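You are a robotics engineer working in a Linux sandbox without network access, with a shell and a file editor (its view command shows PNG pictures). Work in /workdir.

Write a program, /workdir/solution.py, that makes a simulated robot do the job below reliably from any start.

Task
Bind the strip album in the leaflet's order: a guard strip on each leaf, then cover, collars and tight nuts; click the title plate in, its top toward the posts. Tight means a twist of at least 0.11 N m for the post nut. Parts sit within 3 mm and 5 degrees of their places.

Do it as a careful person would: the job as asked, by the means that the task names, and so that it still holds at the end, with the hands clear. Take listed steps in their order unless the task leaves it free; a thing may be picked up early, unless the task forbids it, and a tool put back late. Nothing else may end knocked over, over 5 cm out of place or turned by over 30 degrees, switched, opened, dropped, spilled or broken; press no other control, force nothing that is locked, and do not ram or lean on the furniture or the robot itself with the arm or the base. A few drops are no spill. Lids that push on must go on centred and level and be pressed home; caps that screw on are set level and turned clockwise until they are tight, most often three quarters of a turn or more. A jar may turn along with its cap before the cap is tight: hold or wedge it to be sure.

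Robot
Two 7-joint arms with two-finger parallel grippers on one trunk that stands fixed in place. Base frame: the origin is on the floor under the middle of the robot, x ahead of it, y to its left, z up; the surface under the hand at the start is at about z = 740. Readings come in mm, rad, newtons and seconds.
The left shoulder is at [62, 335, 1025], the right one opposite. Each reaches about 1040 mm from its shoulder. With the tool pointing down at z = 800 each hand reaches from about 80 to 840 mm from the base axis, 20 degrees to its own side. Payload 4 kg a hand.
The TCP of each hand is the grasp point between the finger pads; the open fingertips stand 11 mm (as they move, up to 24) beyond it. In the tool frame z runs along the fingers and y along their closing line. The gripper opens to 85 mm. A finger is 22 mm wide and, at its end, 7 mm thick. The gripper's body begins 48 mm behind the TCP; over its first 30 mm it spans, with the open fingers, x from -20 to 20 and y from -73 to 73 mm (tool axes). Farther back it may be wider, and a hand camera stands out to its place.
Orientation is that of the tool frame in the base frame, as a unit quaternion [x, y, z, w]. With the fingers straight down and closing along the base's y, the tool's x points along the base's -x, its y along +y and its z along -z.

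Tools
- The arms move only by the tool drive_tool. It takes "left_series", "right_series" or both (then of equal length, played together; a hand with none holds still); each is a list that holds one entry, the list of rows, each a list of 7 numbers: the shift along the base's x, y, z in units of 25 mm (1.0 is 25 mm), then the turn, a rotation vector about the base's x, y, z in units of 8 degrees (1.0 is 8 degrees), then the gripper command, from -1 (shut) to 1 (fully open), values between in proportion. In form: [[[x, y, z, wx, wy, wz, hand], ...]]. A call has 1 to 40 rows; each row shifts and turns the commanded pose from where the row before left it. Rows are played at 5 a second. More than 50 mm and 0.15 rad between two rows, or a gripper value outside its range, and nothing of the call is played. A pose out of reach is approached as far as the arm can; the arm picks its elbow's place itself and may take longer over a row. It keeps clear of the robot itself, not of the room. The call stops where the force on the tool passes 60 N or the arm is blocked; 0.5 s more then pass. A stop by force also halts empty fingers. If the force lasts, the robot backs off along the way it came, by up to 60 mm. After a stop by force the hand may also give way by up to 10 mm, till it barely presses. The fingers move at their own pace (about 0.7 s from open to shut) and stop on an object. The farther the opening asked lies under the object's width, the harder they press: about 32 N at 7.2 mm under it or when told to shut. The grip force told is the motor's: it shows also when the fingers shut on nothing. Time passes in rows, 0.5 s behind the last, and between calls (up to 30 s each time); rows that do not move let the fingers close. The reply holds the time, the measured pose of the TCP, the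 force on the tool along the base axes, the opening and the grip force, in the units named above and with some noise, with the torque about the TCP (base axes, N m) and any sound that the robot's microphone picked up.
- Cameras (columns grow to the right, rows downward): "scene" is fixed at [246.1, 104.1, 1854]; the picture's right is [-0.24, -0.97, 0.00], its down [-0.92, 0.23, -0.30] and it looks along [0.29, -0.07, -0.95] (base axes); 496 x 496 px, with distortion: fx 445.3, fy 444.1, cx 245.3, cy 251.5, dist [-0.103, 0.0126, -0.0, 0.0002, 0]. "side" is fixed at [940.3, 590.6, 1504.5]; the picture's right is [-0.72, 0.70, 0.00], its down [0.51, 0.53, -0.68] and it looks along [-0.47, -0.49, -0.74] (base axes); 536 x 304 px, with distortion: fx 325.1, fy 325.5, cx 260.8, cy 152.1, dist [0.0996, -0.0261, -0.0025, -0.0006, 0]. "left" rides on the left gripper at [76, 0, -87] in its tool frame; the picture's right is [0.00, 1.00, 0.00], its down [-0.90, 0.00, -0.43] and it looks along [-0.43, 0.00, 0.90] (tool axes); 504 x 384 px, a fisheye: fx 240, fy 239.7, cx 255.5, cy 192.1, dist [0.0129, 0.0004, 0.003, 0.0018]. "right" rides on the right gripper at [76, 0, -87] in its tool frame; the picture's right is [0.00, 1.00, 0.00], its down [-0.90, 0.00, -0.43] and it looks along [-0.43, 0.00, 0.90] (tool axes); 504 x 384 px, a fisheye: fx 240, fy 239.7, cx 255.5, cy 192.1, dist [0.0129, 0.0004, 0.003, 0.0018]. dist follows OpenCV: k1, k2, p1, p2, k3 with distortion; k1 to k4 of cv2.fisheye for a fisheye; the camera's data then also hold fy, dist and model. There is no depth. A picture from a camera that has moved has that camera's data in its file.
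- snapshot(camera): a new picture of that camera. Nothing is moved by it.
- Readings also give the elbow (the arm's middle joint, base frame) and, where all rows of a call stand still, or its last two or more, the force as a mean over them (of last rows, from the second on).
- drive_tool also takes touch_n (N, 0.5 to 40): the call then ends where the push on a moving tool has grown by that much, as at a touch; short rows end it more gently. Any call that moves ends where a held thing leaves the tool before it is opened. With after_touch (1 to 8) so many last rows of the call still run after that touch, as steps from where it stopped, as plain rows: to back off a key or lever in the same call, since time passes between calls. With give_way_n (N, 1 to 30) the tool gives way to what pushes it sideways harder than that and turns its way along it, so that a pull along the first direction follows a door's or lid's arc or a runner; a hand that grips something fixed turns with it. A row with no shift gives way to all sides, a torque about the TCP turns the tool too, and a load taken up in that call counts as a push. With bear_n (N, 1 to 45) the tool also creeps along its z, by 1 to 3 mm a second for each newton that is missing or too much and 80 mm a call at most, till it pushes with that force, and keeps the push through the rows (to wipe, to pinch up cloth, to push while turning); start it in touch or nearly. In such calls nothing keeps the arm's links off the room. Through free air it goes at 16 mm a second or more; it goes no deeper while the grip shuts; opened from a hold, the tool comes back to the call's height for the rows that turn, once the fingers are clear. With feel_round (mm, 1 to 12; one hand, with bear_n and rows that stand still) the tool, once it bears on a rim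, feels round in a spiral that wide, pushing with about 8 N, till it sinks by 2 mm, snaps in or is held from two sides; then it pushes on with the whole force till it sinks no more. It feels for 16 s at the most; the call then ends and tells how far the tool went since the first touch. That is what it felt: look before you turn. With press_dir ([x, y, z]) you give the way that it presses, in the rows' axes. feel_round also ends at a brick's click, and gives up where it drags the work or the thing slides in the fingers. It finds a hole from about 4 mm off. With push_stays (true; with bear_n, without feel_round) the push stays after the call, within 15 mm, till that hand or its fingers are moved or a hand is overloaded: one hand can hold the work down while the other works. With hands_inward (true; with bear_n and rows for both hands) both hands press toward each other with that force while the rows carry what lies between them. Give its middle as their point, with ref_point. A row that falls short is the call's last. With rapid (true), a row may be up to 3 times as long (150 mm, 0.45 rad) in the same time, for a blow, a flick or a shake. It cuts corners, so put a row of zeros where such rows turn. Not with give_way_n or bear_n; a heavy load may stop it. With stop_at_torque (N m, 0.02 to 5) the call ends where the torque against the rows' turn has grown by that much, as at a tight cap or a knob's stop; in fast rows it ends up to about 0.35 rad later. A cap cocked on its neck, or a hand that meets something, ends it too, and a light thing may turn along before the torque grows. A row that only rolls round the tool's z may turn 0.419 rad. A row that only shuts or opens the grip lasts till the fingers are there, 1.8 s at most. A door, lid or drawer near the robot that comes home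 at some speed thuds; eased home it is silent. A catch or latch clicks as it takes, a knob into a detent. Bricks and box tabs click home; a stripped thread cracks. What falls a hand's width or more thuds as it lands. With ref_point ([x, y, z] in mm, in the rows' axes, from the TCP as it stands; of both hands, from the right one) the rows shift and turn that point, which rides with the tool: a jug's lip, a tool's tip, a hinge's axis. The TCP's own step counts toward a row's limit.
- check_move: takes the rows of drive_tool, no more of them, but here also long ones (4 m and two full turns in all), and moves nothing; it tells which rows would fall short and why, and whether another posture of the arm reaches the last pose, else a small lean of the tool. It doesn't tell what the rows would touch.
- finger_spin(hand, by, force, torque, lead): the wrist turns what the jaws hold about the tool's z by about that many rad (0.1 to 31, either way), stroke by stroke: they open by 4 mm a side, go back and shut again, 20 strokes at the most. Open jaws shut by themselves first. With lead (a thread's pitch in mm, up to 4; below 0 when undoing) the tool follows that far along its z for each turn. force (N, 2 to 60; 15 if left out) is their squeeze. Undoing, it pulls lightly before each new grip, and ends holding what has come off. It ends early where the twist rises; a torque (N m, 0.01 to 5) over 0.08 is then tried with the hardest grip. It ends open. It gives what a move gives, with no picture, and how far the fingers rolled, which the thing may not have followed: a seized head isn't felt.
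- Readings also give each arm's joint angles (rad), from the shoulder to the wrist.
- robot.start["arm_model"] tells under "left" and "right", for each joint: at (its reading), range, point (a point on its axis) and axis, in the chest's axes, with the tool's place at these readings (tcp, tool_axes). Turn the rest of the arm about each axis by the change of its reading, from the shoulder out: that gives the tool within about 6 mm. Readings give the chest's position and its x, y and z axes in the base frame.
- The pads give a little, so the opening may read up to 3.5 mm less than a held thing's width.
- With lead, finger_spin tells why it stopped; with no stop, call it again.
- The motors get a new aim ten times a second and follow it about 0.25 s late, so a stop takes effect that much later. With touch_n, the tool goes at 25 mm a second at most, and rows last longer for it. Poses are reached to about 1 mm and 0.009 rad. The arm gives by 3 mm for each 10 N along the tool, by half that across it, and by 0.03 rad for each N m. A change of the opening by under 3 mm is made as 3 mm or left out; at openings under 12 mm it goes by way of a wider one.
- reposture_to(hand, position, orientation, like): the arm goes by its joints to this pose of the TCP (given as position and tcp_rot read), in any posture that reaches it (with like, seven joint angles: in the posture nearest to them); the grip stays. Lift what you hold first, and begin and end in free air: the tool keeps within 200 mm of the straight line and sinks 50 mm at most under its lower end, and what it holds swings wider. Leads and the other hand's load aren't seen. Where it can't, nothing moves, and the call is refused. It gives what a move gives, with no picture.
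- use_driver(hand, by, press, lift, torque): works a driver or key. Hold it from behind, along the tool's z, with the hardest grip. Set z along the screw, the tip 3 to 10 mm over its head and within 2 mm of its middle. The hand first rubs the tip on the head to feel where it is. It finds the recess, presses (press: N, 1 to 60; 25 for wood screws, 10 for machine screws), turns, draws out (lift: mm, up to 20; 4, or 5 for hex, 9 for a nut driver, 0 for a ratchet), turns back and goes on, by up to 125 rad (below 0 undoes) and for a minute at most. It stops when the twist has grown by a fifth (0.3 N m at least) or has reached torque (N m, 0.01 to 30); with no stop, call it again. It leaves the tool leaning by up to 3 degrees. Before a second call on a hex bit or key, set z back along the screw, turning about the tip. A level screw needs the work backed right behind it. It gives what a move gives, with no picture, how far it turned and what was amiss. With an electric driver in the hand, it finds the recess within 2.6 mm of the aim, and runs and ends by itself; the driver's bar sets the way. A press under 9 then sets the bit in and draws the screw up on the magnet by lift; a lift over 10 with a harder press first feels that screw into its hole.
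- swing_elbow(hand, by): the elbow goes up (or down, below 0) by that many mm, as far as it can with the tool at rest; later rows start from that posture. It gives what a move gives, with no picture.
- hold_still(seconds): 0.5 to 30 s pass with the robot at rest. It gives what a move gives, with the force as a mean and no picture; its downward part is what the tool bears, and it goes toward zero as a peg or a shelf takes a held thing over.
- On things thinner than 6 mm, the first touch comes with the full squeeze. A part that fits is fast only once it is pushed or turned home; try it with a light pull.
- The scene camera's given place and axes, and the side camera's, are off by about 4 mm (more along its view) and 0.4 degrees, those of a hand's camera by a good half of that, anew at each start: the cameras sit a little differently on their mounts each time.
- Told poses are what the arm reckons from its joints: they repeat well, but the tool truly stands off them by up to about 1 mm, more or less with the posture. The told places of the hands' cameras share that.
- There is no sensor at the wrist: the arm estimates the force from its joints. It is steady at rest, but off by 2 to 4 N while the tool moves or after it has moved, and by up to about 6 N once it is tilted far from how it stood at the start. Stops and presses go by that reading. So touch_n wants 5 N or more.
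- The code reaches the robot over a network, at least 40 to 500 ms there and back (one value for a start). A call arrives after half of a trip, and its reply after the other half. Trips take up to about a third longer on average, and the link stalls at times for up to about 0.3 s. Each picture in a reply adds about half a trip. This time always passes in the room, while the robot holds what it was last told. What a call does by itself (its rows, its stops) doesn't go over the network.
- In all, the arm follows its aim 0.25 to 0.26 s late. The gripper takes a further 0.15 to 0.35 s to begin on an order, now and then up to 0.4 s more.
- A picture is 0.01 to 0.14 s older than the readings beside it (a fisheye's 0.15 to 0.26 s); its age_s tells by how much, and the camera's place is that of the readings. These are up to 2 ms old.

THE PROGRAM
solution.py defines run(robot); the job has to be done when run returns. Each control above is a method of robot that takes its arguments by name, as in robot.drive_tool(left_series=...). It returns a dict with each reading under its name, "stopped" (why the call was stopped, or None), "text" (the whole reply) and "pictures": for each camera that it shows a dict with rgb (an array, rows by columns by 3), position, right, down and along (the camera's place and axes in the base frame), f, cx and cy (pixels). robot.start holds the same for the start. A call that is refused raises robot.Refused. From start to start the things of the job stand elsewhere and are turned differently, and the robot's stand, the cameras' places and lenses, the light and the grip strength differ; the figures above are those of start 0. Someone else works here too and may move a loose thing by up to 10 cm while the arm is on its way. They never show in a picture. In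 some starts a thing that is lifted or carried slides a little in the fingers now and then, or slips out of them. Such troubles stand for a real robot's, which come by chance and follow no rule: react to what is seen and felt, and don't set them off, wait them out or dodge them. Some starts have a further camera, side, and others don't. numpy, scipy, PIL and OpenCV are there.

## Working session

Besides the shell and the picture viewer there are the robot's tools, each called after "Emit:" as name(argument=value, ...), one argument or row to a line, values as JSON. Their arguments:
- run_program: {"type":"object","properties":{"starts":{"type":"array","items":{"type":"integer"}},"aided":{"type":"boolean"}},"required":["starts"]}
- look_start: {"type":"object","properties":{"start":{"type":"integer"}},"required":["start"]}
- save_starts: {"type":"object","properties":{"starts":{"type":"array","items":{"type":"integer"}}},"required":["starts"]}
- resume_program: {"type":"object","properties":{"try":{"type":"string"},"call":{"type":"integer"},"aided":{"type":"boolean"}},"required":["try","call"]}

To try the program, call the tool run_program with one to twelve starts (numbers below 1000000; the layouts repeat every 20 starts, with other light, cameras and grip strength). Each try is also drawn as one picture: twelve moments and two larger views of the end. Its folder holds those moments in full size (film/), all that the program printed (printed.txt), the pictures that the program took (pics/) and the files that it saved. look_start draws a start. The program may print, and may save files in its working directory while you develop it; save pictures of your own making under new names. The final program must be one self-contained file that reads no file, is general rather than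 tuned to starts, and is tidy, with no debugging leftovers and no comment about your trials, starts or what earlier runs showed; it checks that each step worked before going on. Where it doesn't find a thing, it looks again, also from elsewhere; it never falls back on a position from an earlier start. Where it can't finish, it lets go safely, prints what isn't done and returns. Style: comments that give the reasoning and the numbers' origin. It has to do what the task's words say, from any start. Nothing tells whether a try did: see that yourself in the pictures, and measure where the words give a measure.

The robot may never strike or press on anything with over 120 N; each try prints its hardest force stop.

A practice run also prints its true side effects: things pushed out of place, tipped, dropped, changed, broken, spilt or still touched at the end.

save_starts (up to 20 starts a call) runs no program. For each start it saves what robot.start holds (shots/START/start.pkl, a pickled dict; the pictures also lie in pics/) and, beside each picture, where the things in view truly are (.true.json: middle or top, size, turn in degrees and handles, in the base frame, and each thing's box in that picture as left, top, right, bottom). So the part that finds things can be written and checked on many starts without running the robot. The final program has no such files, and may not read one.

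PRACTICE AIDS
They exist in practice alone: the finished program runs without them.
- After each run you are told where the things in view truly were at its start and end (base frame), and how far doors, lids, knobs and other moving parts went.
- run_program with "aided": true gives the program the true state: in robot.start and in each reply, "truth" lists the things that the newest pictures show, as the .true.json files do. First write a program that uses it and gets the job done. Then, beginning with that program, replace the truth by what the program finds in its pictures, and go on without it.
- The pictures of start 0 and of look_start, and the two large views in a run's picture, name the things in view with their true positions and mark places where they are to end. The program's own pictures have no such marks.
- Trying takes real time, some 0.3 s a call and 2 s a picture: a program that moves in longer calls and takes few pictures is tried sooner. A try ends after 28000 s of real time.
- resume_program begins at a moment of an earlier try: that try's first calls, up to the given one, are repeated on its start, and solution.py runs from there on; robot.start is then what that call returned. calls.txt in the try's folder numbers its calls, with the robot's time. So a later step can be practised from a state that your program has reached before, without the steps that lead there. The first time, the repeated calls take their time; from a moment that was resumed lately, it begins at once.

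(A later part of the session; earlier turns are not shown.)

```bash
cd /workdir && cat src/g_bench.py | sed -n 1,330p
```

```text
# ---------------------------------------------------------------- the table and the loose parts

# The fingers open by this much more than a part's width; the parts on a rack lie 30 mm apart.
OPEN = 10.0
# A grip: the hand's pose, the width between the pads, and the opening before they close.
Grip = namedtuple("Grip", "hand width gap")


def room_around(hand, gap, boxes):
    """The room between a hand and some boxes, up to 15 mm. The fingers, their links, the camera,
    the gripper's body and the wrist are taken as balls: x, y, z and radius."""
    tip, y = reach(gap), gap / 2
    finger = [(x, y + 3.5, 4 - tip, 4) for x in (-7.5, 0, 7.5)] + [(x, y + 5, 18 - tip, 6) for x in (-6, 6)]
    finger = np.array(finger + [(0, y + 8, 32 - tip, 12), (0, y + 24, 52 - tip, 18), (0, 53, 66, 22)])
    balls = np.vstack([finger, finger * (1, -1, 1, 1), [(-80, 0, 95, 28), (0, 0, 100, 42), (0, 0, 160, 48), (0, 0, 230, 55)]])
    centres = apply(hand, balls[:, :3])
    return min([15.0] + [(outside(centres, *box) - balls[:, 3]).min() for box in boxes])


class Bench:
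    """Knows where the loose parts lie and what stands in the way, and moves the arms among them."""

    def __init__(self, robot, wanted):
        self.robot, self.wanted = robot, Counter(wanted)
        self.arms = [Arm(robot, "right"), Arm(robot, "left")]
        self.leaflet = self.album = None
        self.lying, self.rails, self.bars, self.slots = [], [], [], []
        self.surveys, self.attempts = 0, []

    # -------- getting about

    def in_front(self, where):
        """A pose drawn back to 35 mm before the leaflet's foot, where a hand can turn with a leaf in it."""
        if self.leaflet is None:
            return where
        depth = max(0.0, apply(inv(self.leaflet), where[:3, 3])[0] + 35)
        return pose(*-depth * self.leaflet[:3, 0]) @ where

    def _cross(self, arm, target):
        """Up, across and down."""
        start, end = (at_height(t, max(arm.safe_height(), t[2, 3])) for t in (arm.aim, target))
        near = apart(start, end) < 8 and abs(wrap(yaw_of(start) - yaw_of(end))) < 8
        way = [] if near else [start, self.in_front(start), self.in_front(end), end]
        arm.go(*way, target, step=30 if arm.load else 45)

    def park(self, arm):
        """Beside the trunk, out of the other arm's way and of the fixed camera's view."""
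        place = pose(300, 520 * arm.side, 950, 180)
        if apart(arm.pose, place) > 10:
            self._cross(arm, place)
            arm.untwist_shoulder()

    def travel(self, arm, target, gap=None):
        for other in self.arms:
            if other is not arm:
                self.park(other)
        if gap is not None and gap != arm.order:
            if arm.aim[2, 3] < CLEAR - 5:
                arm.go(at_height(arm.aim, CLEAR))
            arm.order = gap
        self._cross(arm, target)
        if gap is not None and abs(arm.gap - gap) > 3:
            arm.jaws(gap)

    def nearest_arm(self, where):
        """The arm that is at work already, if it reaches there."""
        above = levelled(where, CLEAR)
        return min(self.arms, key=lambda arm: apart(arm.pose, where) + 100 * max(0.0, -arm.margin(above)))

    def view_of(self, where, height=CLEAR):
        """A look from above a pose, along it, with the fingers out of the picture's middle."""
        arm, above = self.nearest_arm(where), levelled(where, height)
        turns = [t for t in (above, above @ FLIP) if arm.strain(t) < 150]
        self.travel(arm, min(turns, key=lambda t: abs(arm.winding(t) - arm.wrist)), gap=85)
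        return arm.look()

    # -------- searching

    def known(self, kind):
        return [where for other, where in self.lying if other.name == kind.name]

    def forget(self, kind, where, within=20):
        self.lying = [(k, w) for k, w in self.lying if k.name != kind.name or apart(w, where) > within]

    def leaflet_shade(self):
        """The leaflet and what it hides from the cameras. Its drawings show the very parts sought."""
        return self.leaflet @ pose(145), (300, 430)

    def survey(self):
        """Sweeps the table with both hands' cameras and notes where the parts still wanted lie.
        Gives the less likely places as well. Each survey looks from elsewhere than the one before."""
        x, z, yaw, stops = ((500, 1000, -90, (40, 220, 400)), (470, 980, 90, (100, 280, 460)),
                            (600, 980, -90, (0, 170, 340)))[self.surveys % 3]
        self.surveys, views = self.surveys + 1, []
        for arm in self.arms:
            for y in stops:
                self.travel(arm, pose(x, y * arm.side, z, yaw * arm.side), gap=85)
                views.append(arm.look())
            self.park(arm)
        views.append(View(self.robot.snapshot(camera="scene")["pictures"]["scene"]))
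        if self.leaflet is None:
            self.leaflet = find_leaflet(views)
            note("leaflet", fmt(self.leaflet))  # DEV
        # The large kinds come first, so that their prints are not taken for strips or collars.
        taken = [self.leaflet_shade()] + (self.album.boxes() if self.album else [])
        middle, half = pose(570, 0, TABLE), (330, 510)
        leaves = [kind for kind in LEAVES if self.wanted[kind]]
        self.lying, doubtful = leaves and find_leaves(leaves, views, middle @ pose(z=RAIL), half, taken), []
        for kind in (BOARD, COVER, STRIP, PLATE, COLLAR, NUT):
            if self.wanted[kind]:
                finds = find(kind, views, middle @ pose(z=kind.base), half, self.wanted[kind] + 2,
                             taken + [(where, other.size) for other, where in self.lying])
                for rank, (merit, where) in enumerate(finds):
                    (self.lying if merit > 0.5 and rank < self.wanted[kind] else doubtful).append((kind, where))
                note("survey", kind.name, [(round(float(m), 2), fmt(w)) for m, w in finds])  # DEV
        # What is hard to reach is left till last, when there are emptied slots to set it down on.
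        self.lying.sort(key=lambda part: all(arm.margin(levelled(part[1], TABLE + 30)) < 5 for arm in self.arms))
        return doubtful

    def note_racks(self):
        """The racks follow from the parts laid out on them: two rails under each, and a low
        cross bar under the outer side of a leaf that has no neighbour 86 mm further on."""
        self.slots = [where for kind, where in self.lying if kind.long]
        for kind, where in self.lying:
            for side in (1, -1) if kind.base else ():
                rail = where @ pose(side * (18 if kind in (COVER, PLATE) else 32))
                self.rails.append((levelled(rail, TABLE), (10, kind.width + 40, RAIL)))
                if kind in LEAVES and all(apart(where @ pose(0, side * 86), other) > 20 for _, other in self.lying):
                    self.bars.append(apply(where, (0, side * 27, 0)))

    def look_around(self, kind, spot):
        """Places within 140 mm of a spot where a part may lie: on the table, on a rack or on the album."""
        arm, views = self.nearest_arm(spot), []
        above = pose(*spot[:2, 3], 940, arm.easy_yaw(spot))
        for offset in ((10, -70), (90, 0), (10, 70)):
            self.travel(arm, self.in_front(above @ pose(*offset)), gap=85)
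            views.append(arm.look())
        taken = [(where, np.minimum(other.size, 30)) for other, where in self.lying if other.name != kind.name]
        taken.append(self.leaflet_shade())
        areas = [(pose(*spot[:2, 3], TABLE + kind.base), (140, 140))]
        if self.album:
            taken += [] if kind.long else self.album.fittings()
            areas.append((self.album.pose @ pose(z=self.album.height()), (140, 140) if kind.long else (80, 35)))
        kinds = [other for other in LEAVES if other is kind or self.wanted[other]]
        leaves = [leaf for area in areas if kind in LEAVES for leaf in find_leaves(kinds, views, *area, taken)]
        finds = sorted((f for area in areas for f in find(kind, views, *area, 2, taken)), key=lambda f: -f[0])
        note("around", kind.name, [(round(float(m), 2), fmt(w)) for m, w in finds])  # DEV
        return [where for other, where in leaves if other is kind] or [where for merit, where in finds[:3] if merit > 0.4]

    def guesses(self, kind):
        """Where a part may lie: where it was last seen, near there, anywhere on the table, or on the album."""
        for last_seen in self.known(kind)[:1]:
            yield last_seen
            yield from self.look_around(kind, last_seen)
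        self.survey()
        yield from self.known(kind)
        if self.album:
            yield from self.look_around(kind, self.album.pose)
        doubtful = self.survey()
        yield from self.known(kind) + [where for other, where in doubtful if other is kind]

    def levels(self, kind, where):
        """The heights on which a part may rest at a place. One with holes may hang on the posts' shoulders."""
        beside = outside(where[:3, 3], self.album.pose, BOARD.size[:2]) if self.album else np.inf
        levels = [0, RAIL] if beside > 0 else []
        if beside < 20:
            levels += [self.album.height()] + ([] if kind in (PLATE, NUT) else [SHOULDER])
        return [TABLE + level for level in levels]

    # -------- picking up and setting down

    def obstacles(self):
        """Boxes of all that is known to stand on the table. The leaflet's has 10 mm to spare."""
        boxes = [(where, kind.size) for kind, where in self.lying] + self.rails
        boxes.append((self.leaflet @ SHEET @ pose(0, 150, -15), (440, 310, 20)))
        return boxes + (self.album.boxes() if self.album else [])

    def hover(self, hand, gap, least):
        """The nearest pose, at least so far back from a grip, at which the hand is free."""
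        boxes = [(box, size) for box, size in self.obstacles() if apart(box, hand) < 200]
        for back in itertools.count(least, 5):
            above = hand @ pose(z=back)
            if above[2, 3] >= CLEAR or room_around(above, gap, boxes) > 2:
                return above

    def fingertips(self, kind, where):
        """Where the middle between the fingertips goes in a part's frame, the width they hold, and their opening.
        They cannot catch a leaf's 2 mm hinge unless they reach below it; where they cannot, a leaf is taken by
        its body, with one fingertip on the hinge. A rack's cross bar juts 3 mm out from under its leaf; the
        hand goes to that side, and its inner finger pushes the leaf out over the bar."""
        if abs(where[2, 3] - TABLE - RAIL) < 2 and tilt_of(where) < 1 and not self.attempts:
            bars = [apply(inv(where), bar) for bar in self.bars if kind in LEAVES]
            aside = sum(5.5 * np.sign(y) for x, y, _ in bars if abs(x) < 40 and 15 < abs(y) < 39)
            return (0, aside, kind.bite), kind.width, kind.width + OPEN + 2 * abs(aside)
        if kind in LEAVES and (self.attempts or where[2, 1] < 0.08):
            return (0, (BODY - kind.width) / 2, 0), BODY, BODY + OPEN
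        return (0, 0, -2.5 if kind.long or self.attempts else kind.bite), kind.width, kind.width + OPEN

    def grips(self, kind, where, lean):
        """Grips across a part with a lean to any side, each with the bite that the table costs it.
        The fingers cope with a part that is rolled by 8 degrees against them, unless that lifts a hinge
        against a fingertip; the hand takes up the rest."""
        tips, width, gap = self.fingertips(kind, where)
        roll = np.degrees(np.arcsin(where[2, 1]))
        skew = np.clip(roll, -8, 8 if width == kind.width else 2)
        flat = levelled(where) @ twist([0, 0, 0, roll - skew, 0, 0]) @ pose(z=-abs(np.radians(skew)) * kind.width / 2)
        ways = np.radians(np.arange(0, 360, 45)) if lean else [0]
        for yaw, way in itertools.product(range(0, 360, 15 if kind.round else 180), ways):
            hand = flat @ pose(*tips, yaw) @ twist([0, 0, 0, lean * np.cos(way), lean * np.sin(way), 0])
            # A leaning hand goes lower, to give its higher finger the full bite, till the open fingers meet the table.
            low_corner = hand[2, 3] - np.abs(hand[2, :2]) @ (11, gap / 2 + 7) + reach(width) - reach(gap)
            lift = max(-abs(flat[:3, 2] @ hand[:3, 1]) * width / 2, TABLE - 0.3 - low_corner)
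            yield Grip(pose(z=lift) @ hand @ pose(z=reach(width)), width, gap), max(0.0, lift + min(0.0, tips[2]))

    def hidden(self, kind, where, camera):
        """The share of a part's outline that the album hides from a camera."""
        if self.album is None:
            return 0.0
        box, size = self.album.boxes()[0]
        return behind_box(apply(inv(box) @ where, kind.contour[:, POINT]), (inv(box) @ camera)[:3, 3], size, 0).mean()

    def plan_grip(self, kind, where, takers, goal):
        """The best arm and grip. It should leave 5 mm of room, let the camera see the part, spare the wrist
        here and at the goal, and differ from grips that failed. The hand leans, or takes a long part off
        its middle, only for reach or for room."""
        def oddness(shift, lean):
            return (12 + lean if lean else 0) + (7 + abs(shift) / 5 if shift else 0)

        lowest = where[2, 3] - kind.dip(where) * (tilt_of(where) > 1)
        boxes = [(box, size) for box, size in self.obstacles() if apart(box, where) < 400
                 and (box[2, 3] + size[2] > lowest + 3) and (size != kind.size or apart(box, where) > 20)]
        shifts = (0, 20, -20, 40, -40, 58, -58) if kind.long else (0, 10, -10, 20, -20) if kind is PLATE else [0]
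        options = []
        for shift, lean in sorted(itertools.product(shifts, (0, 3, 6, 9, 12, 16)), key=lambda way: oddness(*way)):
            if options and min(option[0] for option in options) < oddness(shift, lean):
                break
            for grip, lost_bite in self.grips(kind, where @ pose(shift), lean):
                hand = grip.hand
                arms = [arm for arm in self.arms if arm.margin(hand) > 1 and arm.strain(hand) < 155]
                if not arms:
                    continue
                repeats = sum(apart(old, hand) < 10 and abs(old[:3, 1] @ hand[:3, 1]) > 0.9 for old in self.attempts)
                room = room_around(hand, grip.gap, boxes)
                cost = oddness(shift, lean) + max(17 - 3 * room, 3 - room / 5) + 5 * lost_bite + 9 * repeats
                cost += 60 * self.hidden(kind, where, hand @ pose(z=40) @ arms[0].mount)
                for arm in arms:
                    strain = max(arm.strain(hand), 0 if kind.round else arm.strain(goal @ inv(where) @ hand))
                    ease = (strain / 60) ** 2 - 0.005 * arm.side * where[1, 3] + (0 if arm in takers else 12)
                    there = apart(arm.pose, hand) < 45 and arm.pose[:3, 1] @ hand[:3, 1] > 0.99
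                    options.append((cost + ease - there, arm, grip))
        if not options:
            raise OutOfReach
        note("  plan", *[(o[1].name, fmt(o[2].hand), six(inv(where) @ o[2].hand), round(float(o[0]), 1), o[2].gap) for o in [min(options, key=lambda o: o[0])]][0])  # DEV
        return min(options, key=lambda option: option[0])[1:]

    def title_lead(self, arm, plate):
        """How surely the title's top is toward the plate's y. It reads best from low down, with the
        camera above it: that gives a lead of 0.2 to 0.3. Further views bring other reflections."""
        near_album = apart(plate, self.album.pose) < 220
        tips = TABLE + (POST_TOP + 8 if near_album else RAIL + PLATE.height + 4)
        above = min((plate, plate @ FLIP), key=lambda t: abs(arm.winding(t) - arm.wrist))
        lead = 0.0
        for offset in ((50, 0), (25, 0), (40, 20), (40, -20)):
            arm.go(levelled(above @ pose(*offset), tips + reach(arm.gap)))
            view = arm.look()
            lead += uprightness(view, match(view, PLATE, [plate], [2, 1, 0.3, 0, 0, 1]).pose)
            note("  title", round(float(lead), 2))  # DEV
            if abs(lead) > 0.17:
                break
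        return lead

    def is_another(self, view, kind, where):
        """Whether a fit is on a part's other side or on its like: on a leaf of another colour that is known to lie
        there, or on what sits on a post with a collar. A nut there may be screwed on, and would lift the album."""
        placed = [(other, self.album.pose @ seat) for other, seat in self.album.parts] if self.album else []
        if kind.round:
            on_post = on_level(view, kind, where, TABLE + (61 if kind is NUT else 51))
            return any(other is COLLAR and apart(place, on_post) < 8 for other, place in placed)
        if kind in LEAVES:
            rivals = [other for other, place in self.lying + placed[-2:] if other in LEAVES and apart(place, where) < 25]
            return min([kind] + rivals, key=lambda leaf: hue_error(view, leaf, where)) is not kind
        if kind in BACKS.values():
            return hue_error(view, kind, where) > 35 or any(shows_mark(view, mark, where) for mark in (PRINT, RECESS))
        return kind is COVER and not shows_mark(view, RECESS, where)

    def approach(self, kind, guess, takers, goal):
        """Brings a hand above a part, looking from aside and then from close above. The two looks agree
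        only on the right level and if the part lies still. Gives the plan for the grip and the part's kind
        and pose, or None if the part is not there. A plate without a title lies on its face."""
        def look_from(place, near):
            self.travel(arm, place, gap)
            view = arm.look()
            found = measure(view, kind, near, self.levels(kind, near))
            if kind.long and (found.support < FOUND or self.is_another(view, kind, found.pose)):
                found = measure_leaning(view, kind, near, self.levels(kind, near))
            self.forget(kind, near)
            # Glare may wipe out a third of a nut's outline.
            if found.support < (0.57 if kind is NUT else FOUND) or self.is_another(view, kind, found.pose):
                return view, None
            self.forget(kind, found.pose)
            self.lying.insert(0, (kind, found.pose))
            return view, found.pose

        for _ in range(3):
            arm, (hand, _, gap) = self.plan_grip(kind, guess, takers, goal)
            aside, first = look_from(self.in_front(at_height(hand @ pose(35), max(CLEAR, hand[2, 3] + 50))), guess)
            if first is None:
                return None
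            arm, (hand, _, gap) = self.plan_grip(kind, first, takers, goal)
            above, guess = look_from(self.hover(hand, gap, 40 - min(0, kind.bite)), first)
            if guess is None:
                return None
            if not kind.long:
                pairs = [(on_level(aside, kind, first, z), on_level(above, kind, guess, z)) for z in self.levels(kind, guess)]
                first, guess = min(pairs, key=lambda pair: apart(*pair) + 0.5 * (pair[0][2, 3] != TABLE + kind.base))
            note("  agree", fmt(guess), round(apart(first, guess), 1))  # DEV
            if apart(first, guess) < 2 and (kind is STRIP or kind.round or first[:3, 0] @ guess[:3, 0] > 0.99):
                lead = self.title_lead(arm, guess) if kind is PLATE else 1
                where = guess if lead > 0 else guess @ FLIP
                return (*self.plan_grip(kind, where, takers, goal), kind if abs(lead) > 0.15 else BACKS[kind], where)
        return None

    def pick(self, kind, takers, goal):
        """Finds a part, grips it and gives the arm. After two grips that failed, the part is drawn clear instead."""
        for guess in self.guesses(kind):
            leaning = self.against_posts(kind, guess) if kind in LEAVES + [COVER] else None
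            if leaning is not None:
                guess = self.lay_flat(kind, leaning)
```

```bash
cd /workdir && cat src/g_bench.py | sed -n 331,600p
```

```text
            with suppress(OutOfReach):
                plan = self.approach(kind, guess, takers, goal)
                if not plan and kind in LEAVES + [COVER]:
                    plan = self.approach(BACKS[kind], guess, self.arms, goal)
                if plan:
                    break
            self.forget(kind, guess)
            wheel = self.on_rim(kind, guess) if kind.round else None
            if wheel is not None:
                self.topple(kind, wheel)
                raise Trouble(f"the {kind.name} had to be laid flat first")
        else:
            raise Trouble(f"no {kind.name} is to be seen within reach")
        arm, (hand, width, gap), kind, where = plan
        if len(self.attempts) % 3 == 2:
            self.drag_clear(arm, hand, kind, where)
            raise Trouble(f"the {kind.name} had to be drawn clear first")
        self.attempts.append(hand)
        self.travel(arm, self.hover(hand, gap, kind.height - kind.bite + 12), gap)
        # Fingers that land on something still hold the part if they cover about half of its side.
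        if arm.feel(hand) > 1.5:
            if apply(inv(where) @ arm.pose, -reach(width) * UP)[2] > 0.55 * kind.height:
                raise Trouble(f"something is in the way of the {kind.name}")
            arm.ease()
        self.forget(kind, where)
        arm.grip(kind, where, width)
        self.attempts = []
        return arm

    def against_posts(self, kind, guess):
        """Looks from the album's front whether a part that fell there has slid off the posts' tips and
        stands against them, and then gives its pose. Above 35 degrees no finger gets under its low edge."""
        album = self.album
        if outside(guess[:3, 3], album.pose, BOARD.size[:2]) > 20:
            return None
        view = self.view_of(album.pose @ pose(0, -70), CLEAR + 10)
        found = measure_leaning(view, kind, album.pose @ twist([0, 5, album.height() + 26, 68, 0, 0]), [TABLE + album.height()])
        note("  posts", fmt(found.pose), six(inv(album.pose) @ found.pose), round(found.support, 2))  # DEV
        steep = found.pose[2, 1] > np.sin(np.radians(35)) and outside(found.pose[:3, 3], album.pose, BOARD.size[:2]) < 0
        return found.pose if found.support and steep else None

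    def lay_flat(self, kind, where):
        """Pinches a steep part by the upper half of its faces, the hand leaning with it as far as its reach allows.
        Set down 30 degrees off upright, the part tips onto its back. Gives the pose in which it will then lie."""
        def lack(way):
            arm, hand = way
            return max(0.0, -arm.margin(hand @ pose(z=40))) - tilt_of(hand) / 10 + apart(arm.pose, hand) / 1000

        hands = [levelled(where @ pose(0, 13, kind.height / 2)) @ twist([0, 0, 0, -lean, 0, 0]) @ pose(z=reach(kind.height) - 10)
                 for lean in np.linspace(0, min(40, 90 - tilt_of(where)), 9)]
        arm, hand = min(itertools.product(self.arms, hands), key=lack)
        flat = hand @ twist([0, 0, -reach(kind.height) - 3 - kind.width / 2, 30, 0, 0]) @ pose(0, kind.width / 2)
        hand = min((hand, hand @ FLIP), key=arm.strain)
        self.travel(arm, hand @ pose(z=40), gap=36)
        arm.feel(hand)
        self.forget(kind, where, 100)
        arm.grip(kind, where, kind.height)
        arm.held = inv(hand) @ flat
        return self.set_down(arm)

    def on_rim(self, kind, guess):
        """Looks from straight above whether a round part has fallen on its rim, and then gives its pose.
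        Its overlap is 0.7 to 0.9 then; the album's own fittings may reach that too."""
        arm, levels = self.nearest_arm(guess), self.levels(kind, guess)
        self.travel(arm, self.in_front(pose(*guess[:2, 3], CLEAR, arm.easy_yaw(guess)) @ pose(70)), gap=85)
        view = arm.look()
        wheel = measure_on_rim(view, kind, guess, levels)
        note("  wheel", fmt(wheel.pose), round(wheel.support, 2))  # DEV
        on_album = on_level(view, kind, wheel.pose, TABLE + SHOULDER)[:3, 3]
        fitting = any(outside(on_album, box, size[:2]) < 1 for box, size in self.album.fittings())
        return None if fitting or wheel.support < max(0.6, measure(view, kind, guess, levels).support) else wheel.pose

    def topple(self, kind, wheel):
        """Lays a part flat that stands on its rim. Bearing on its top with 4 N, the shut fingertips slide it
        toward the roomier side. Then they push it over from behind, rising as they go so that it cannot slide."""
        def merit(hand):
            return min(room_around(hand, 0, self.obstacles()), 3) - apart(hand, wheel) / 10 - (arm.strain(hand) / 140) ** 6

        def tips(x, z, yaw):
            return foot @ pose(x, 0, z + reach(0), yaw)

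        self.forget(kind, wheel)
        arm, levels = self.nearest_arm(wheel), self.levels(kind, wheel)
        feet = np.array([at_height(t, min(levels)) for t in (wheel, wheel @ FLIP)])
        lack = sum(self.crowding(kind, feet @ pose(x)).mean(1) for x in (20, 40))
        foot = feet[np.argmin(lack + 0.01 * self.overhang(feet @ pose(40)))]
        self.lying.insert(0, (kind, foot @ pose(35)))
        x, z, yaw = max(itertools.product((0, 5, 9), [kind.width], range(0, 360, 90)), key=lambda way: merit(tips(*way)))
        self.travel(arm, tips(x, z + np.ptp(levels) + 5, yaw), gap=0)
        z += arm.feel(tips(x, z - 8, yaw), force=6, step=1.5) - 8
        arm.push(tips(x, z - 3, yaw), tips(x + 28, z - 3, yaw), tips(x + 28, z + 4, yaw), tips(6, z + 4, yaw), step=3)
        arm.feel(tips(6, z - 10, yaw), force=6)
        arm.push(tips(28, z, yaw))

    def drag_clear(self, arm, hand, kind, where):
        """Draws a part that cannot be gripped toward free room, the shut fingertips bearing on its face with 8 N.
        They feel for it anew in each third of the way, as it may slide off what it leans on."""
        self.forget(kind, where)
        flat = levelled(where, min(self.levels(kind, where)))
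        ways = [pose(*length * (flat @ pose(yaw=yaw))[:3, 0]) for length in (14, 21, 28) for yaw in range(0, 360, 30)]
        paths = np.array([[way @ flat, way @ way @ flat, way @ way @ way @ flat] for way in ways])
        lack = (self.crowding(kind, paths.reshape(-1, 4, 4)) ** 4).mean(1).reshape(-1, 3) ** 0.5
        repeats = np.array([sum(apart(old, end) < 22 for old in self.attempts[2::3]) for end in paths[:, 2]])
        best = np.argmin(lack @ (1, 1, 2) + 0.3 * repeats + 0.02 * self.overhang(paths[:, 2]))
        note("  drag", six(inv(flat) @ paths[best, 2]), lack[best].round(2))  # DEV
        self.attempts.append(paths[best, 2])
        self.lying.insert(0, (kind, paths[best, 1]))
        press = where @ pose(0, 0, kind.height + reach(0), yaw_of(inv(where) @ hand))
        self.travel(arm, press @ pose(z=12), gap=0)
        for _ in range(3):
            arm.feel(at_height(arm.aim, TABLE + reach(0) - 5), force=6, step=2)
            arm.push(pose(z=-7) @ arm.aim, pose(z=-7) @ ways[best] @ arm.aim)
            arm.push(pose(z=2) @ arm.pose)

    def fetch(self, kind, takers, goal):
        """Gets a part squarely into the hand of one of the takers. What can only be had askew, or by
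        the other arm, is first set down at a better place."""
        def suits(spot):
            return apart(spot, arm.pose @ arm.held) > 30 and any(taker.margin(levelled(spot, CLEAR)) > 45 for taker in takers)

        for _ in range(3):
            arm = self.pick(kind, takers, goal)
            if arm.load is not kind:
                arm = self.hand_over(arm, kind)
            leeway = 25 if kind.long and arm.margin(levelled(goal @ inv(arm.held), CLEAR)) > 0 else 7
            if kind is NUT and shows_hole(arm.look(), arm.pose @ arm.held):
                self.turn_over(arm)
            elif arm in takers and tilt_of(arm.held) < 2 and abs(arm.held[0, 3]) < leeway:
                return arm
            else:
                self.set_down(arm, suits)
        raise Trouble(f"the {kind.name} cannot be gripped squarely")

    def hand_over(self, giver, kind):
        """Rights a flat part that fell on its face, and gives the arm that then has it. The hands roll till they
        point at each other, with their bodies 40 mm above the posts, and the empty one takes the part beside
        the other's fingers. They roll on their way in and out, which keeps the elbows up."""
        def aside(arm):
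            return middle @ pose(0, -250 * arm.side)

        middle = pose(400, 0, 920, 180)
        taker = empty = next(arm for arm in self.arms if arm is not giver)
        self.travel(giver, aside(giver))
        if kind.long:
            giver.look_at_load()
        offer = middle @ twist([0, 0, 0, 90 * giver.side, 0, 0])
        part = offer @ giver.held @ pose(z=kind.height) @ DOWN
        along = (inv(part) @ offer)[0, 3]
        hand = part @ pose(along - np.copysign(36 if kind.long else 25, along), 0, kind.bite + reach(kind.width))
        hand = max((hand, hand @ FLIP), key=lambda t: t[:3, 0] @ offer[:3, 0])
        taker.order = kind.width + 2 * OPEN
        try:
            giver.go(offer)
            taker.go(hand @ pose(z=120), hand @ pose(z=30))
            taker.go(hand, step=8)
            taker.grip(kind, part, kind.width)
            note('  handed', six(giver.held), six(taker.held), taker.gap, giver.joints, taker.joints)  # DEV
            empty = giver
        finally:
            empty.load = None
            empty.jaws(kind.width + 2 * OPEN)
            for arm in sorted(self.arms, key=lambda arm: arm is not empty):
                arm.go(arm.aim @ pose(z=40), aside(arm))
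        return taker

    def turn_over(self, arm):
        """Rights a nut that fell on its dome. The table lets the hand pitch from -28 to 62 degrees, so this
        takes two quarter turns; between them the nut stands on its rim, fenced in by the open fingers.
        The hand pitches toward its shoulder over the middle of the table, which keeps the elbow up and in front."""
        def hand(spot, pitch, height=11.0):
            return spot @ twist([0, 0, height, 0, pitch, 0]) @ pose(z=reach(NUT.width) - 2)

        def stances(spot):
            turned = [pose(*spot[:3, 3], arm.easy_yaw(spot) + yaw * arm.side) for yaw in (0, -25, 25, -45)]
            return [t for t in turned if abs(t[1, 3]) < 300 and all(
                arm.margin(end) > 20 and room_around(end, 26, boxes) > 8 for end in (hand(t, -28), hand(t, 62)))]

        boxes, pitches = self.obstacles(), np.linspace(-28, 62, 13)
        spot = stances(self.set_down(arm, stances))[0]
        self.travel(arm, hand(spot, 0, 25))
        for _ in range(2):
            arm.go(hand(spot, 30), hand(spot, 0), hand(spot, -28), hand(spot, -28, 7))
            arm.jaws(NUT.width - 8)
            note("  turn", arm.gap, arm.joints)  # DEV
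            try:
                arm.push(*(hand(spot, pitch, 13) for pitch in pitches), hand(spot, 62), step=40)
                note("  turned", arm.gap, arm.joints)  # DEV
            finally:
                arm.jaws(26)
        arm.go(hand(spot, 62, 30), hand(spot, 0, 30))

    def stretch(self):
        """The corners of the area in which the racks stand; beyond it may be the table's edge."""
        stands = np.array([box[:2, 3] for box, _ in self.rails])
        return stands.min(0), stands.max(0)

    def overhang(self, poses):
        places = poses[..., :2, 3]
        return np.linalg.norm(places - np.clip(places, *self.stretch()), axis=-1)

    def crowding(self, kind, spots):
        """For a part at each of some spots, and for each point of it: what share is lacking of the room
        that the fingers need around it, and beside tall things their links too."""
        face = plane(pose(), (kind.length / 2, kind.width / 2), min(kind.width / 2, 14.4)).reshape(-1, 3)
        points = face @ spots[:, :3, :3].transpose(0, 2, 1) + spots[:, None, :3, 3]
        points[..., 2] = TABLE + RAIL - 1
        lack = np.zeros(points.shape[:2])
        for box, size in self.obstacles():
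            rise = box[2, 3] + size[2] - spots[:, 2, 3:]
            room = np.where(rise > 30, 65, 24 if kind.long else 30)
            lack = np.maximum(lack, (rise > 3) * (room - outside(points, box, size)) / room)
        return lack

    def free_spot(self, arm, suits):
        """The hand's pose for the nearest suitable place with room for its load: a rack's emptied slot for
        what belongs on one, else the table."""
        kind, now = arm.load, arm.pose @ arm.held
        places = itertools.product(*(np.arange(low, high, 8) for low, high in zip(*self.stretch())))
        spots = np.array([pose(x, y, TABLE, yaw_of(now)) for x, y in places] + (self.slots if kind.long else []))
        cost = (np.hypot(*(spots - now)[:, :2, 3].T) + 900 * self.crowding(kind, spots).max(1)
                + 30 * np.abs(spots[:, 2, 3] - TABLE - kind.base))
        for spot in spots[np.argsort(cost)]:
            for hand in sorted((spot @ inv(arm.held), spot @ FLIP @ inv(arm.held)), key=lambda t: -t[:3, 1] @ arm.pose[:3, 1]):
                if arm.margin(hand) > 5 and arm.strain(hand) < 155 and suits(spot):
                    return hand
        raise Trouble(f"there is no place for the {kind.name}")

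    def set_down(self, arm, suits=lambda spot: True):
        """Puts the load on a free spot, and gives that spot."""
        hand = self.free_spot(arm, suits)
        note("set down", arm.load.name, fmt(hand))  # DEV
        self.travel(arm, at_height(hand, arm.safe_height()))
        self.lower(arm, hand)
        return hand @ arm.held

    def lower(self, arm, hand):
        arm.feel(hand, force=6, step=3)
        self.release(arm)

    def release(self, arm):
        """Lets go, and notes the place for the next search."""
        kind, arm.load = arm.load, None
        self.lying.insert(0, (kind, arm.pose @ arm.held))
        arm.jaws(arm.width + OPEN)

    def recover(self):
        """Empties the hands after a failed step. What is still held is set down, and then the answer is
        yes; what is not will be sought below where the hand last had it."""
        for arm in self.arms:
            kind = arm.load
            if kind and -5 < arm.gap - arm.width < 4:
                self.set_down(arm)
                return True
            if kind:
                self.release(arm)
                lost = self.lying[0][1]
                self.lying[0] = kind, levelled(lost, min(self.levels(kind, lost), key=lambda z: abs(z - TABLE - kind.base)))
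        return False
```

```bash
cd /workdir && cat src/h_job.py
```

```text
# ---------------------------------------------------------------- the job

def steps():
    """The leaflet's steps, each a kind of part with the seats that it may take on the board.
    A strip lies on the 2 mm hinge of its leaf and fills it up to the leaf's 6 mm."""
    for layer, leaf in enumerate(LEAVES):
        yield leaf, [pose(0, 0, 8 + 6 * layer)]
        yield STRIP, [pose(0, 20, 10 + 6 * layer)]
    yield COVER, [pose(0, 0, 44)]
    yield PLATE, [pose(0, -9, 47)]
    for kind, z in ((COLLAR, 51), (COLLAR, 51), (NUT, 58.7), (NUT, 58.7)):
        yield kind, [pose(*post, z) for post in POSTS]


# A stroke of the wrist stays 37 degrees short of its stops. The posts have a pitch of 0.8 mm, and
# a nut runs 4.8 mm down its thread before it bears on the collar: RUN is that in strokes.
STROKE = 276.0
LEAD = 0.8 * STROKE / 360
RUN = 4.8 / LEAD


def persist(times, action, *arguments):
    """Repeats an action till it works; the last trouble is passed on."""
    for _ in range(times - 1):
        try:
            return action(*arguments)
        except Trouble as trouble:
            print(f"Once more: {trouble}.")
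            note("TROUBLE", trouble)  # DEV
    return action(*arguments)


class Job:
    """Puts the album together, step by step. seat is where the part of the present step was last put;
    if that is a nut, strokes tells how far it has been turned since."""

    def __init__(self, robot):
        self.todo, self.album, self.seat, self.strokes = list(steps()), None, None, 0
        self.bench = Bench(robot, [BOARD] + [kind for kind, _ in self.todo])

    def run(self):
        self.prepare()
        while self.todo:
            kind, seats = self.todo[0]
            taken = [seat for other, seat in self.album.parts if other is kind and kind.round]
            persist(12, self.add, kind, [seat for seat in seats if all(apart(seat, t) > 1 for t in taken)])
            self.todo.pop(0)
            if kind is PLATE:
                # The racks are empty now, so no collar or nut is hidden under a leaf any more.
                persist(3, self.bench.survey)

    # -------- the board

    def prepare(self):
        bench = self.bench
        persist(4, self.find_board)
        bench.note_racks()
        for arm in sorted(bench.arms, key=lambda arm: apart(arm.pose, self.album.pose)):
            persist(4, self.calibrate, arm)
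        for _ in range(3):
            if self.workable(self.album.pose, 4):
                break
            self.draw_board_near()

    def find_board(self):
        """From afar the board and the cover look alike; close up, the posts and the recess tell them apart."""
        bench = self.bench
        doubtful = [where for kind, where in bench.survey() if kind is COVER]
        for slab in sorted(bench.known(BOARD) + bench.known(COVER), key=lambda where: abs(where[1, 3])) + doubtful:
            view = bench.view_of(slab, TABLE + 125)
            board, cover = (measure(view, kind, at_height(slab, TABLE + kind.base)) for kind in (BOARD, COVER))
            if board.support > max(FOUND, cover.support):
                bench.lying = [(COVER if k is BOARD else k, where) for k, where in bench.lying if where is not slab]
                self.album = bench.album = Album(levelled(board.pose, TABLE))
                bench.wanted[BOARD] = 0
                return
        raise Trouble("the back board is not to be seen")

    def calibrate(self, arm):
        """A camera sits up to 6 mm off its told place, and a hole allows 1.3. Views of the board from
        all sides give both the camera's mount and the board's pose: first by the outline alone, which
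        cannot be mistaken from far off, then with the posts."""
        album, views = self.album, []
        for above in sorted((album.pose @ pose(0, 0, 125, yaw) for yaw in range(0, 360, 90)), key=arm.winding):
            if arm.strain(above) < 150:
                self.bench.travel(arm, above, gap=85)
                views.append(arm.look())
        guess = levelled(measure(views[-1], BOARD, album.pose).pose, TABLE)
        rough = fit(views, board_outline, guess, [5, 5, 0.3, 0, 0, 5], (16, 12, 8, 5), [4, 4, 3, 0, 0, 0.3])
        for view in views:
            view.pose = view.pose @ rough.fix
        fine = max((fit(views, board_edges, where, [5, 5, 0.3, 0, 0, 5], (6, 5, 4, 3, 2, 1.5), [2, 2, 3, 0.3, 0.3, 0.3])
                    for where in (rough.pose, rough.pose @ FLIP)), key=lambda found: found.support)
        note("calibrate", arm.name, fmt(fine.pose), round(fine.support, 2), six(rough.fix @ fine.fix))  # DEV
        if fine.support < 0.5:
            album.pose = levelled((self.bench.look_around(BOARD, album.pose) + [album.pose])[0], TABLE)
            raise Trouble(f"the {arm.name} camera does not show the board clearly")
        arm.mount, album.pose = arm.mount @ rough.fix @ fine.fix, levelled(fine.pose, TABLE)
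        note("mount", arm.name, arm.mount.tolist())  # DEV

    def workable(self, board, spare):
        """Whether both arms reach over the board's middle, and at least one over each post."""
        def margins(x, y):
            return [arm.margin(levelled(board @ pose(x, y), CLEAR)) for arm in self.bench.arms]

        return min(margins(0, 0) + margins(0, 20) + [max(margins(*post)) for post in POSTS]) > spare

    def draw_board_near(self):
        """Shifts the board by as little as it takes to have it within reach. Meanwhile it is a loose part."""
        bench = self.bench
        bench.album = None
        bench.lying.insert(0, (BOARD, self.album.pose))
        try:
            arm = bench.pick(BOARD, bench.arms, self.album.pose)
            bench.set_down(arm, lambda spot: self.workable(spot, 7))
        except Trouble as trouble:
            print(f"Shifting the board: {trouble}.")
            bench.recover()
        self.album.pose = levelled((bench.known(BOARD) + [self.album.pose])[0], TABLE)
        bench.forget(BOARD, self.album.pose)
        bench.album = self.album
        self.find_album()

    def find_album(self):
        """Looks for the album with an empty hand, where it was and then around there."""
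        def guesses():
            yield last_seen
            for layer in self.bench.look_around(kind, last_seen):
                layer = min((layer, layer @ FLIP), key=lambda t: abs(wrap(yaw_of(t) - yaw_of(last_seen))))
                yield levelled(layer @ inv(seat), TABLE)

        (kind, seat), last_seen = self.album.top(), self.album.pose
        for self.album.pose in guesses():
            if self.album.track(self.bench.view_of(self.album.pose, TABLE + 125)):
                return
        self.album.pose = last_seen
        raise Trouble("the album is not to be seen")

    # -------- one step

    def add(self, kind, seats):
        bench = self.bench
        note("==", kind.name, 0)  # DEV
        # A part that left the fingers early may be in place all the same. A plate is always laid anew.
        if bench.recover() or self.seat is None or kind is PLATE or not self.in_place(kind):
            self.seat = None
            self.put_on(self.bring(kind, seats))
            if not self.in_place(kind):
                raise Trouble(f"the {kind.name} is not in its place")
        if kind is PLATE:
            self.click()
        bench.forget(kind, self.album.pose @ self.seat)
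        if kind is NUT:
            self.tighten()
        bench.wanted[kind] -= 1
        self.album.parts.append((kind, self.seat))
        self.seat, bench.attempts = None, []

    def hand_at(self, arm, seat, height):
        """The hand's pose that has its load over a seat, at a height above the table."""
        return at_height(self.album.pose @ seat, TABLE + height) @ inv(arm.held)

    def bring(self, kind, seats):
        """Fetches a part, chooses its seat, and measures it and the album in one picture. Gives the arm."""
        def margin(arm, seat):
            return arm.margin(levelled(album.pose @ seat, CLEAR))

        def drawback(side):
            out_of_bounds = max(0.0, -arm.margin(side)) + apart(side, bench.in_front(side))
            return np.linalg.norm(side[:3, 3] - arm.shoulder) + 4 * bench.overhang(side) + 50 * out_of_bounds

        bench, album = self.bench, self.album
        takers = [arm for arm in bench.arms if any(margin(arm, seat) > 0 for seat in seats)]
        arm = bench.fetch(kind, takers, album.pose @ seats[0])
        seat = max(seats, key=lambda seat: margin(arm, seat))
        if kind.round:
            # Closing along the spine keeps the fingers off the title plate.
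            seat = min((seat @ pose(yaw=yaw) for yaw in (90, -90)), key=lambda s: arm.strain(album.pose @ s))
        # The load waits over the table beside its seat, so that the camera sees the posts past it.
        above = self.hand_at(arm, seat, POST_TOP + 12)
        if kind.long:
            sides = [pose(*(y - seat[1, 3]) * album.pose[:3, 1]) @ above for y in (-85, 105)]
            bench.travel(arm, min(sides, key=drawback))
        else:
            bench.travel(arm, above @ pose(30))
        if not album.track(arm.look_at_load(), by_posts=kind is not PLATE):
            bench.set_down(arm)
            self.find_album()
            raise Trouble("the album was not where it had been")
        self.seat, self.strokes = seat, 0
        return arm

    def put_on(self, arm):
        kind, seat = arm.load, self.seat
        if kind is NUT:
            seat = seat @ pose(yaw=STROKE / 2 - arm.winding(self.album.pose @ seat))
        hand_at = partial(self.hand_at, arm, seat)
        entry = self.album.height() if kind is PLATE else POST_TOP
        arm.go(hand_at(POST_TOP + 12), hand_at(entry + 5), step=20)
        view = arm.look_at_load()
        if kind is PLATE:
            self.album.track(view, by_posts=False)
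        arm.go(hand_at(entry + 2.5))
        if kind is PLATE:
            self.lay_in(arm, hand_at(seat[2, 3]))
        elif kind is NUT:
            self.start_nut(arm)
        else:
            self.enter(arm, hand_at)
            self.slide_down(arm, hand_at(seat[2, 3]))
        self.bench.release(arm)

    def enter(self, arm, hand_at):
        """Lowers a part over the posts' tips, where a hole has 1.3 mm of play. A part caught at one end
        swings between the pads before the wrist feels anything, so the entry is checked by eye."""
        arm.push(hand_at(60), step=2)
        for radius in (1.2, 1.8, None):
            arm.look_at_load()
            part = arm.pose @ arm.held
            note("  entered", round(part[2, 3] + 50 * abs(part[2, 0]) - TABLE, 1))  # DEV
            if part[2, 3] + 50 * abs(part[2, 0]) < TABLE + 63:
                return
            if radius is None or tilt_of(part) > 3:
                raise Trouble(f"the {arm.load.name} caught on a post")
            arm.push(hand_at(POST_TOP + 1))
            arm.wriggle(POST_TOP + 1 - 60, radius)

    def slide_down(self, arm, home):
        """Works a part past the shoulder below the posts' threads, where the play is 0.7 mm. The
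        fingertips stay 1.5 mm above the stack; a part that they reach under slides down the rest."""
        end = max(home[2, 3], TABLE + self.album.height() + 1.5 + reach(arm.gap))
        for radius in (0.8, 1.1, 1.4, 1.7, 2.0):
            arm.wriggle(5, radius)
            if arm.feel(at_height(arm.aim, end), step=3) < 2.2:
                return
            arm.ease()
        raise Trouble(f"the {arm.load.name} sticks on the posts")

    def lay_in(self, arm, home):
        """The plate sinks into its recess till the catches stop it, and the hand then stays up to 2.4 mm
        above home; on the rim it stays 3.9 mm or more."""
        for radius in (0.8, 1.3, 1.8, None):
            if arm.feel(pose(z=-9) @ home, force=6, step=1) < 9 + 3.2:
                return
            if radius:
                arm.wriggle(5, radius)
                arm.ease()
        raise Trouble("the title plate stays on the rim of its recess")

    def start_nut(self, arm):
        """Sets a nut on its post and gives it one stroke about its own axis, under a push of 4 N."""
        arm.feel(pose(z=-14) @ arm.aim, force=6, step=1)
        arm.wriggle(3, 0.7)
        nut = arm.aim @ arm.held
        arm.push(*(nut @ pose(yaw=-yaw) @ inv(arm.held) for yaw in np.linspace(0, STROKE, 13)[1:]))
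        arm.push(pose(z=2.4) @ arm.aim)
        self.strokes = 1

    def in_place(self, kind):
        """Whether one of three looks shows a part on its seat, or a nut not yet run down on its post."""
        allowed = 10 if kind is NUT and self.strokes < RUN else 3
        views = (self.bench.view_of(self.album.pose @ self.seat @ pose(0, y)) for y in (0, -50, 50))
        return any(self.lies_flat(view, kind) if kind.long else self.rise(view, kind) < allowed for view in views)

    def lies_flat(self, view, kind):
        """Leaves that follow each other are 100 degrees of hue apart, so the hue tells the new one from the one below."""
        if kind in LEAVES and hue_error(view, kind, self.album.pose @ self.seat) > 50:
            return False
        return self.album.track(view, (kind, self.seat))

    def rise(self, view, kind):
        """How far a small part stands above its seat. That shows as parallax against the album, since its
        post or its recess keeps it from moving sideways."""
        view.blockers = [(self.album.pose @ self.seat, np.add(kind.size, (0, 0, 5)))]
        if not self.album.track(view, by_posts=kind is not PLATE):
            self.find_album()
            return np.inf
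        view.blockers, home = [], self.album.pose @ self.seat
        found = match(view, kind, (home @ pose(z=z) for z in (0, 3, 6)), [0.3, 0.3, 4, 0, 0, 0 if kind.round else 1])
        note("  rise", kind.name, six(inv(home) @ found.pose), round(found.support, 2))  # DEV
        return found.pose[2, 3] - home[2, 3] if found.support > 0.5 and apart(found.pose, home) < 2.5 else np.inf

    def click(self):
        """Presses the plate with shut fingertips. Its catches take at 22 N; the arm yields 1 mm for each 1.2 N.
        A plate that bears nearly twice that force at its full depth is in, even if the click went unheard."""
        plate = self.album.pose @ self.seat
        top = plate @ pose(z=PLATE.height + reach(0))
        arm = self.bench.nearest_arm(top)
        if self.bench.title_lead(arm, plate) < -0.17:
            raise Trouble("the title is upside down")
        top, arm.heard = max((top, top @ FLIP), key=lambda t: t[:3, 1] @ arm.pose[:3, 1]), ""
        for force in (30, 40):
            self.bench.travel(arm, pose(z=7) @ top, gap=0)
            proud = arm.feel(pose(z=-force) @ top, force=force, step=1.3) - force
            note("  click", arm.heard)  # DEV
            if "snap" in arm.heard or "click" in arm.heard:
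                return
        if abs(proud) > 1.5:
            raise Trouble("the title plate did not click")

    def tighten(self):
        """A nut is tight when it has had its whole run and then stands up to a quarter stroke with the hardest
        grip. Either the pads slip on it, at 0.13 N m or more, or the album turns along, at about 0.2 N m."""
        for _ in range(20):
            before = yaw_of(self.album.pose)
            sunk, down = self.screw(), self.in_place(NUT)
            if sunk > 2.6 or wrap(before - yaw_of(self.album.pose)) > 8:
                if not down:
                    raise Trouble("the nut is not down on its collar")
                return
        raise Trouble("the nut does not get tight")

    def screw(self):
        """Turns a nut in strokes of the wrist to a quarter stroke past its run, or by one more quarter. The first
        strokes are light and let it centre itself in the hand. Tells how far the pads sank in the last quarter."""
        def hand():
            return home @ pose(z=max(0.0, RUN - self.strokes) * LEAD)

        nut = self.album.pose @ self.seat
        arm = self.bench.nearest_arm(nut)
        home = pose(*apply(nut, (1.5 + reach(NUT.width)) * UP), arm.easy_yaw(nut) + STROKE / 2)
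        self.bench.travel(arm, hand() @ pose(z=15), gap=30)
        if arm.feel(hand()) > 3:
            raise Trouble("the fingers do not pass the nut")
        while self.strokes < RUN - 2:
            self.light_stroke(arm, hand())
        while True:
            sunk = self.hard_stroke(arm, hand())
            if self.strokes > RUN + 0.25:
                return sunk

    def light_stroke(self, arm, hand):
        arm.go(hand)
        arm.jaws(NUT.width - 3.5)
        arm.push(hand @ pose(z=-3), hand @ pose(0, 0, -3, -STROKE), hand @ pose(0, 0, -LEAD, -STROKE))
        arm.jaws(30)
        self.strokes += 1

    def hard_stroke(self, arm, hand):
        """Turns a nut with the hardest grip while bearing on it with 10 N, which holds the album against the
        table. Pads that slip round the nut slip down it too: the hand then sinks 3 to 4 mm in a quarter
        of the stroke, against 0.15 with the thread, and has to grip anew."""
        arm.go(hand)
        arm.jaws(0)
        if abs(arm.gap - NUT.width) > 4:
            arm.jaws(30)
            raise Trouble("the fingers did not close on the nut")
        arm.push(hand @ pose(z=-7))
        for quarter in range(1, 5):
            level = arm.pose[2, 3]
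            arm.push(hand @ pose(0, 0, -7, -STROKE * quarter / 4))
            self.strokes, sunk = self.strokes + 0.25, level - arm.pose[2, 3]
            note("  quarter", quarter - 1, round(sunk, 1), six(inv(arm.aim) @ arm.pose), R.last[arm.name + "_force"], R.last[arm.name + "_ft_torque"][2], R.last[arm.name + "_gripper_force"], arm.heard[-30:], self.strokes)  # DEV
            if sunk > 1.5 or self.strokes > RUN + 0.25:
                break
        arm.ease()
        arm.jaws(30)
        return sunk

    def leave(self):
        """Sets down what is still held, if need be right below the hand, and takes the hands away."""
        def clear(arm):
            if arm.load:
                self.bench.lower(arm, at_height(arm.aim, TABLE + reach(arm.gap)))
            self.bench.park(arm)

        for action in (self.bench.recover, *(partial(clear, arm) for arm in self.bench.arms)):
            try:
                persist(3, action)
            except Trouble as trouble:
                print(f"While clearing away: {trouble}.")


def run(robot):
    job = Job(robot)
    try:
        job.run()
        print("The album is bound, the title plate is clicked in and both nuts are tight.")
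    except (Trouble, robot.Refused, ValueError, cv2.error) as trouble:
        print(f"Stopped: {trouble}. Not done: {', '.join(kind.name for kind, _ in job.todo)}.")
    job.leave()
```

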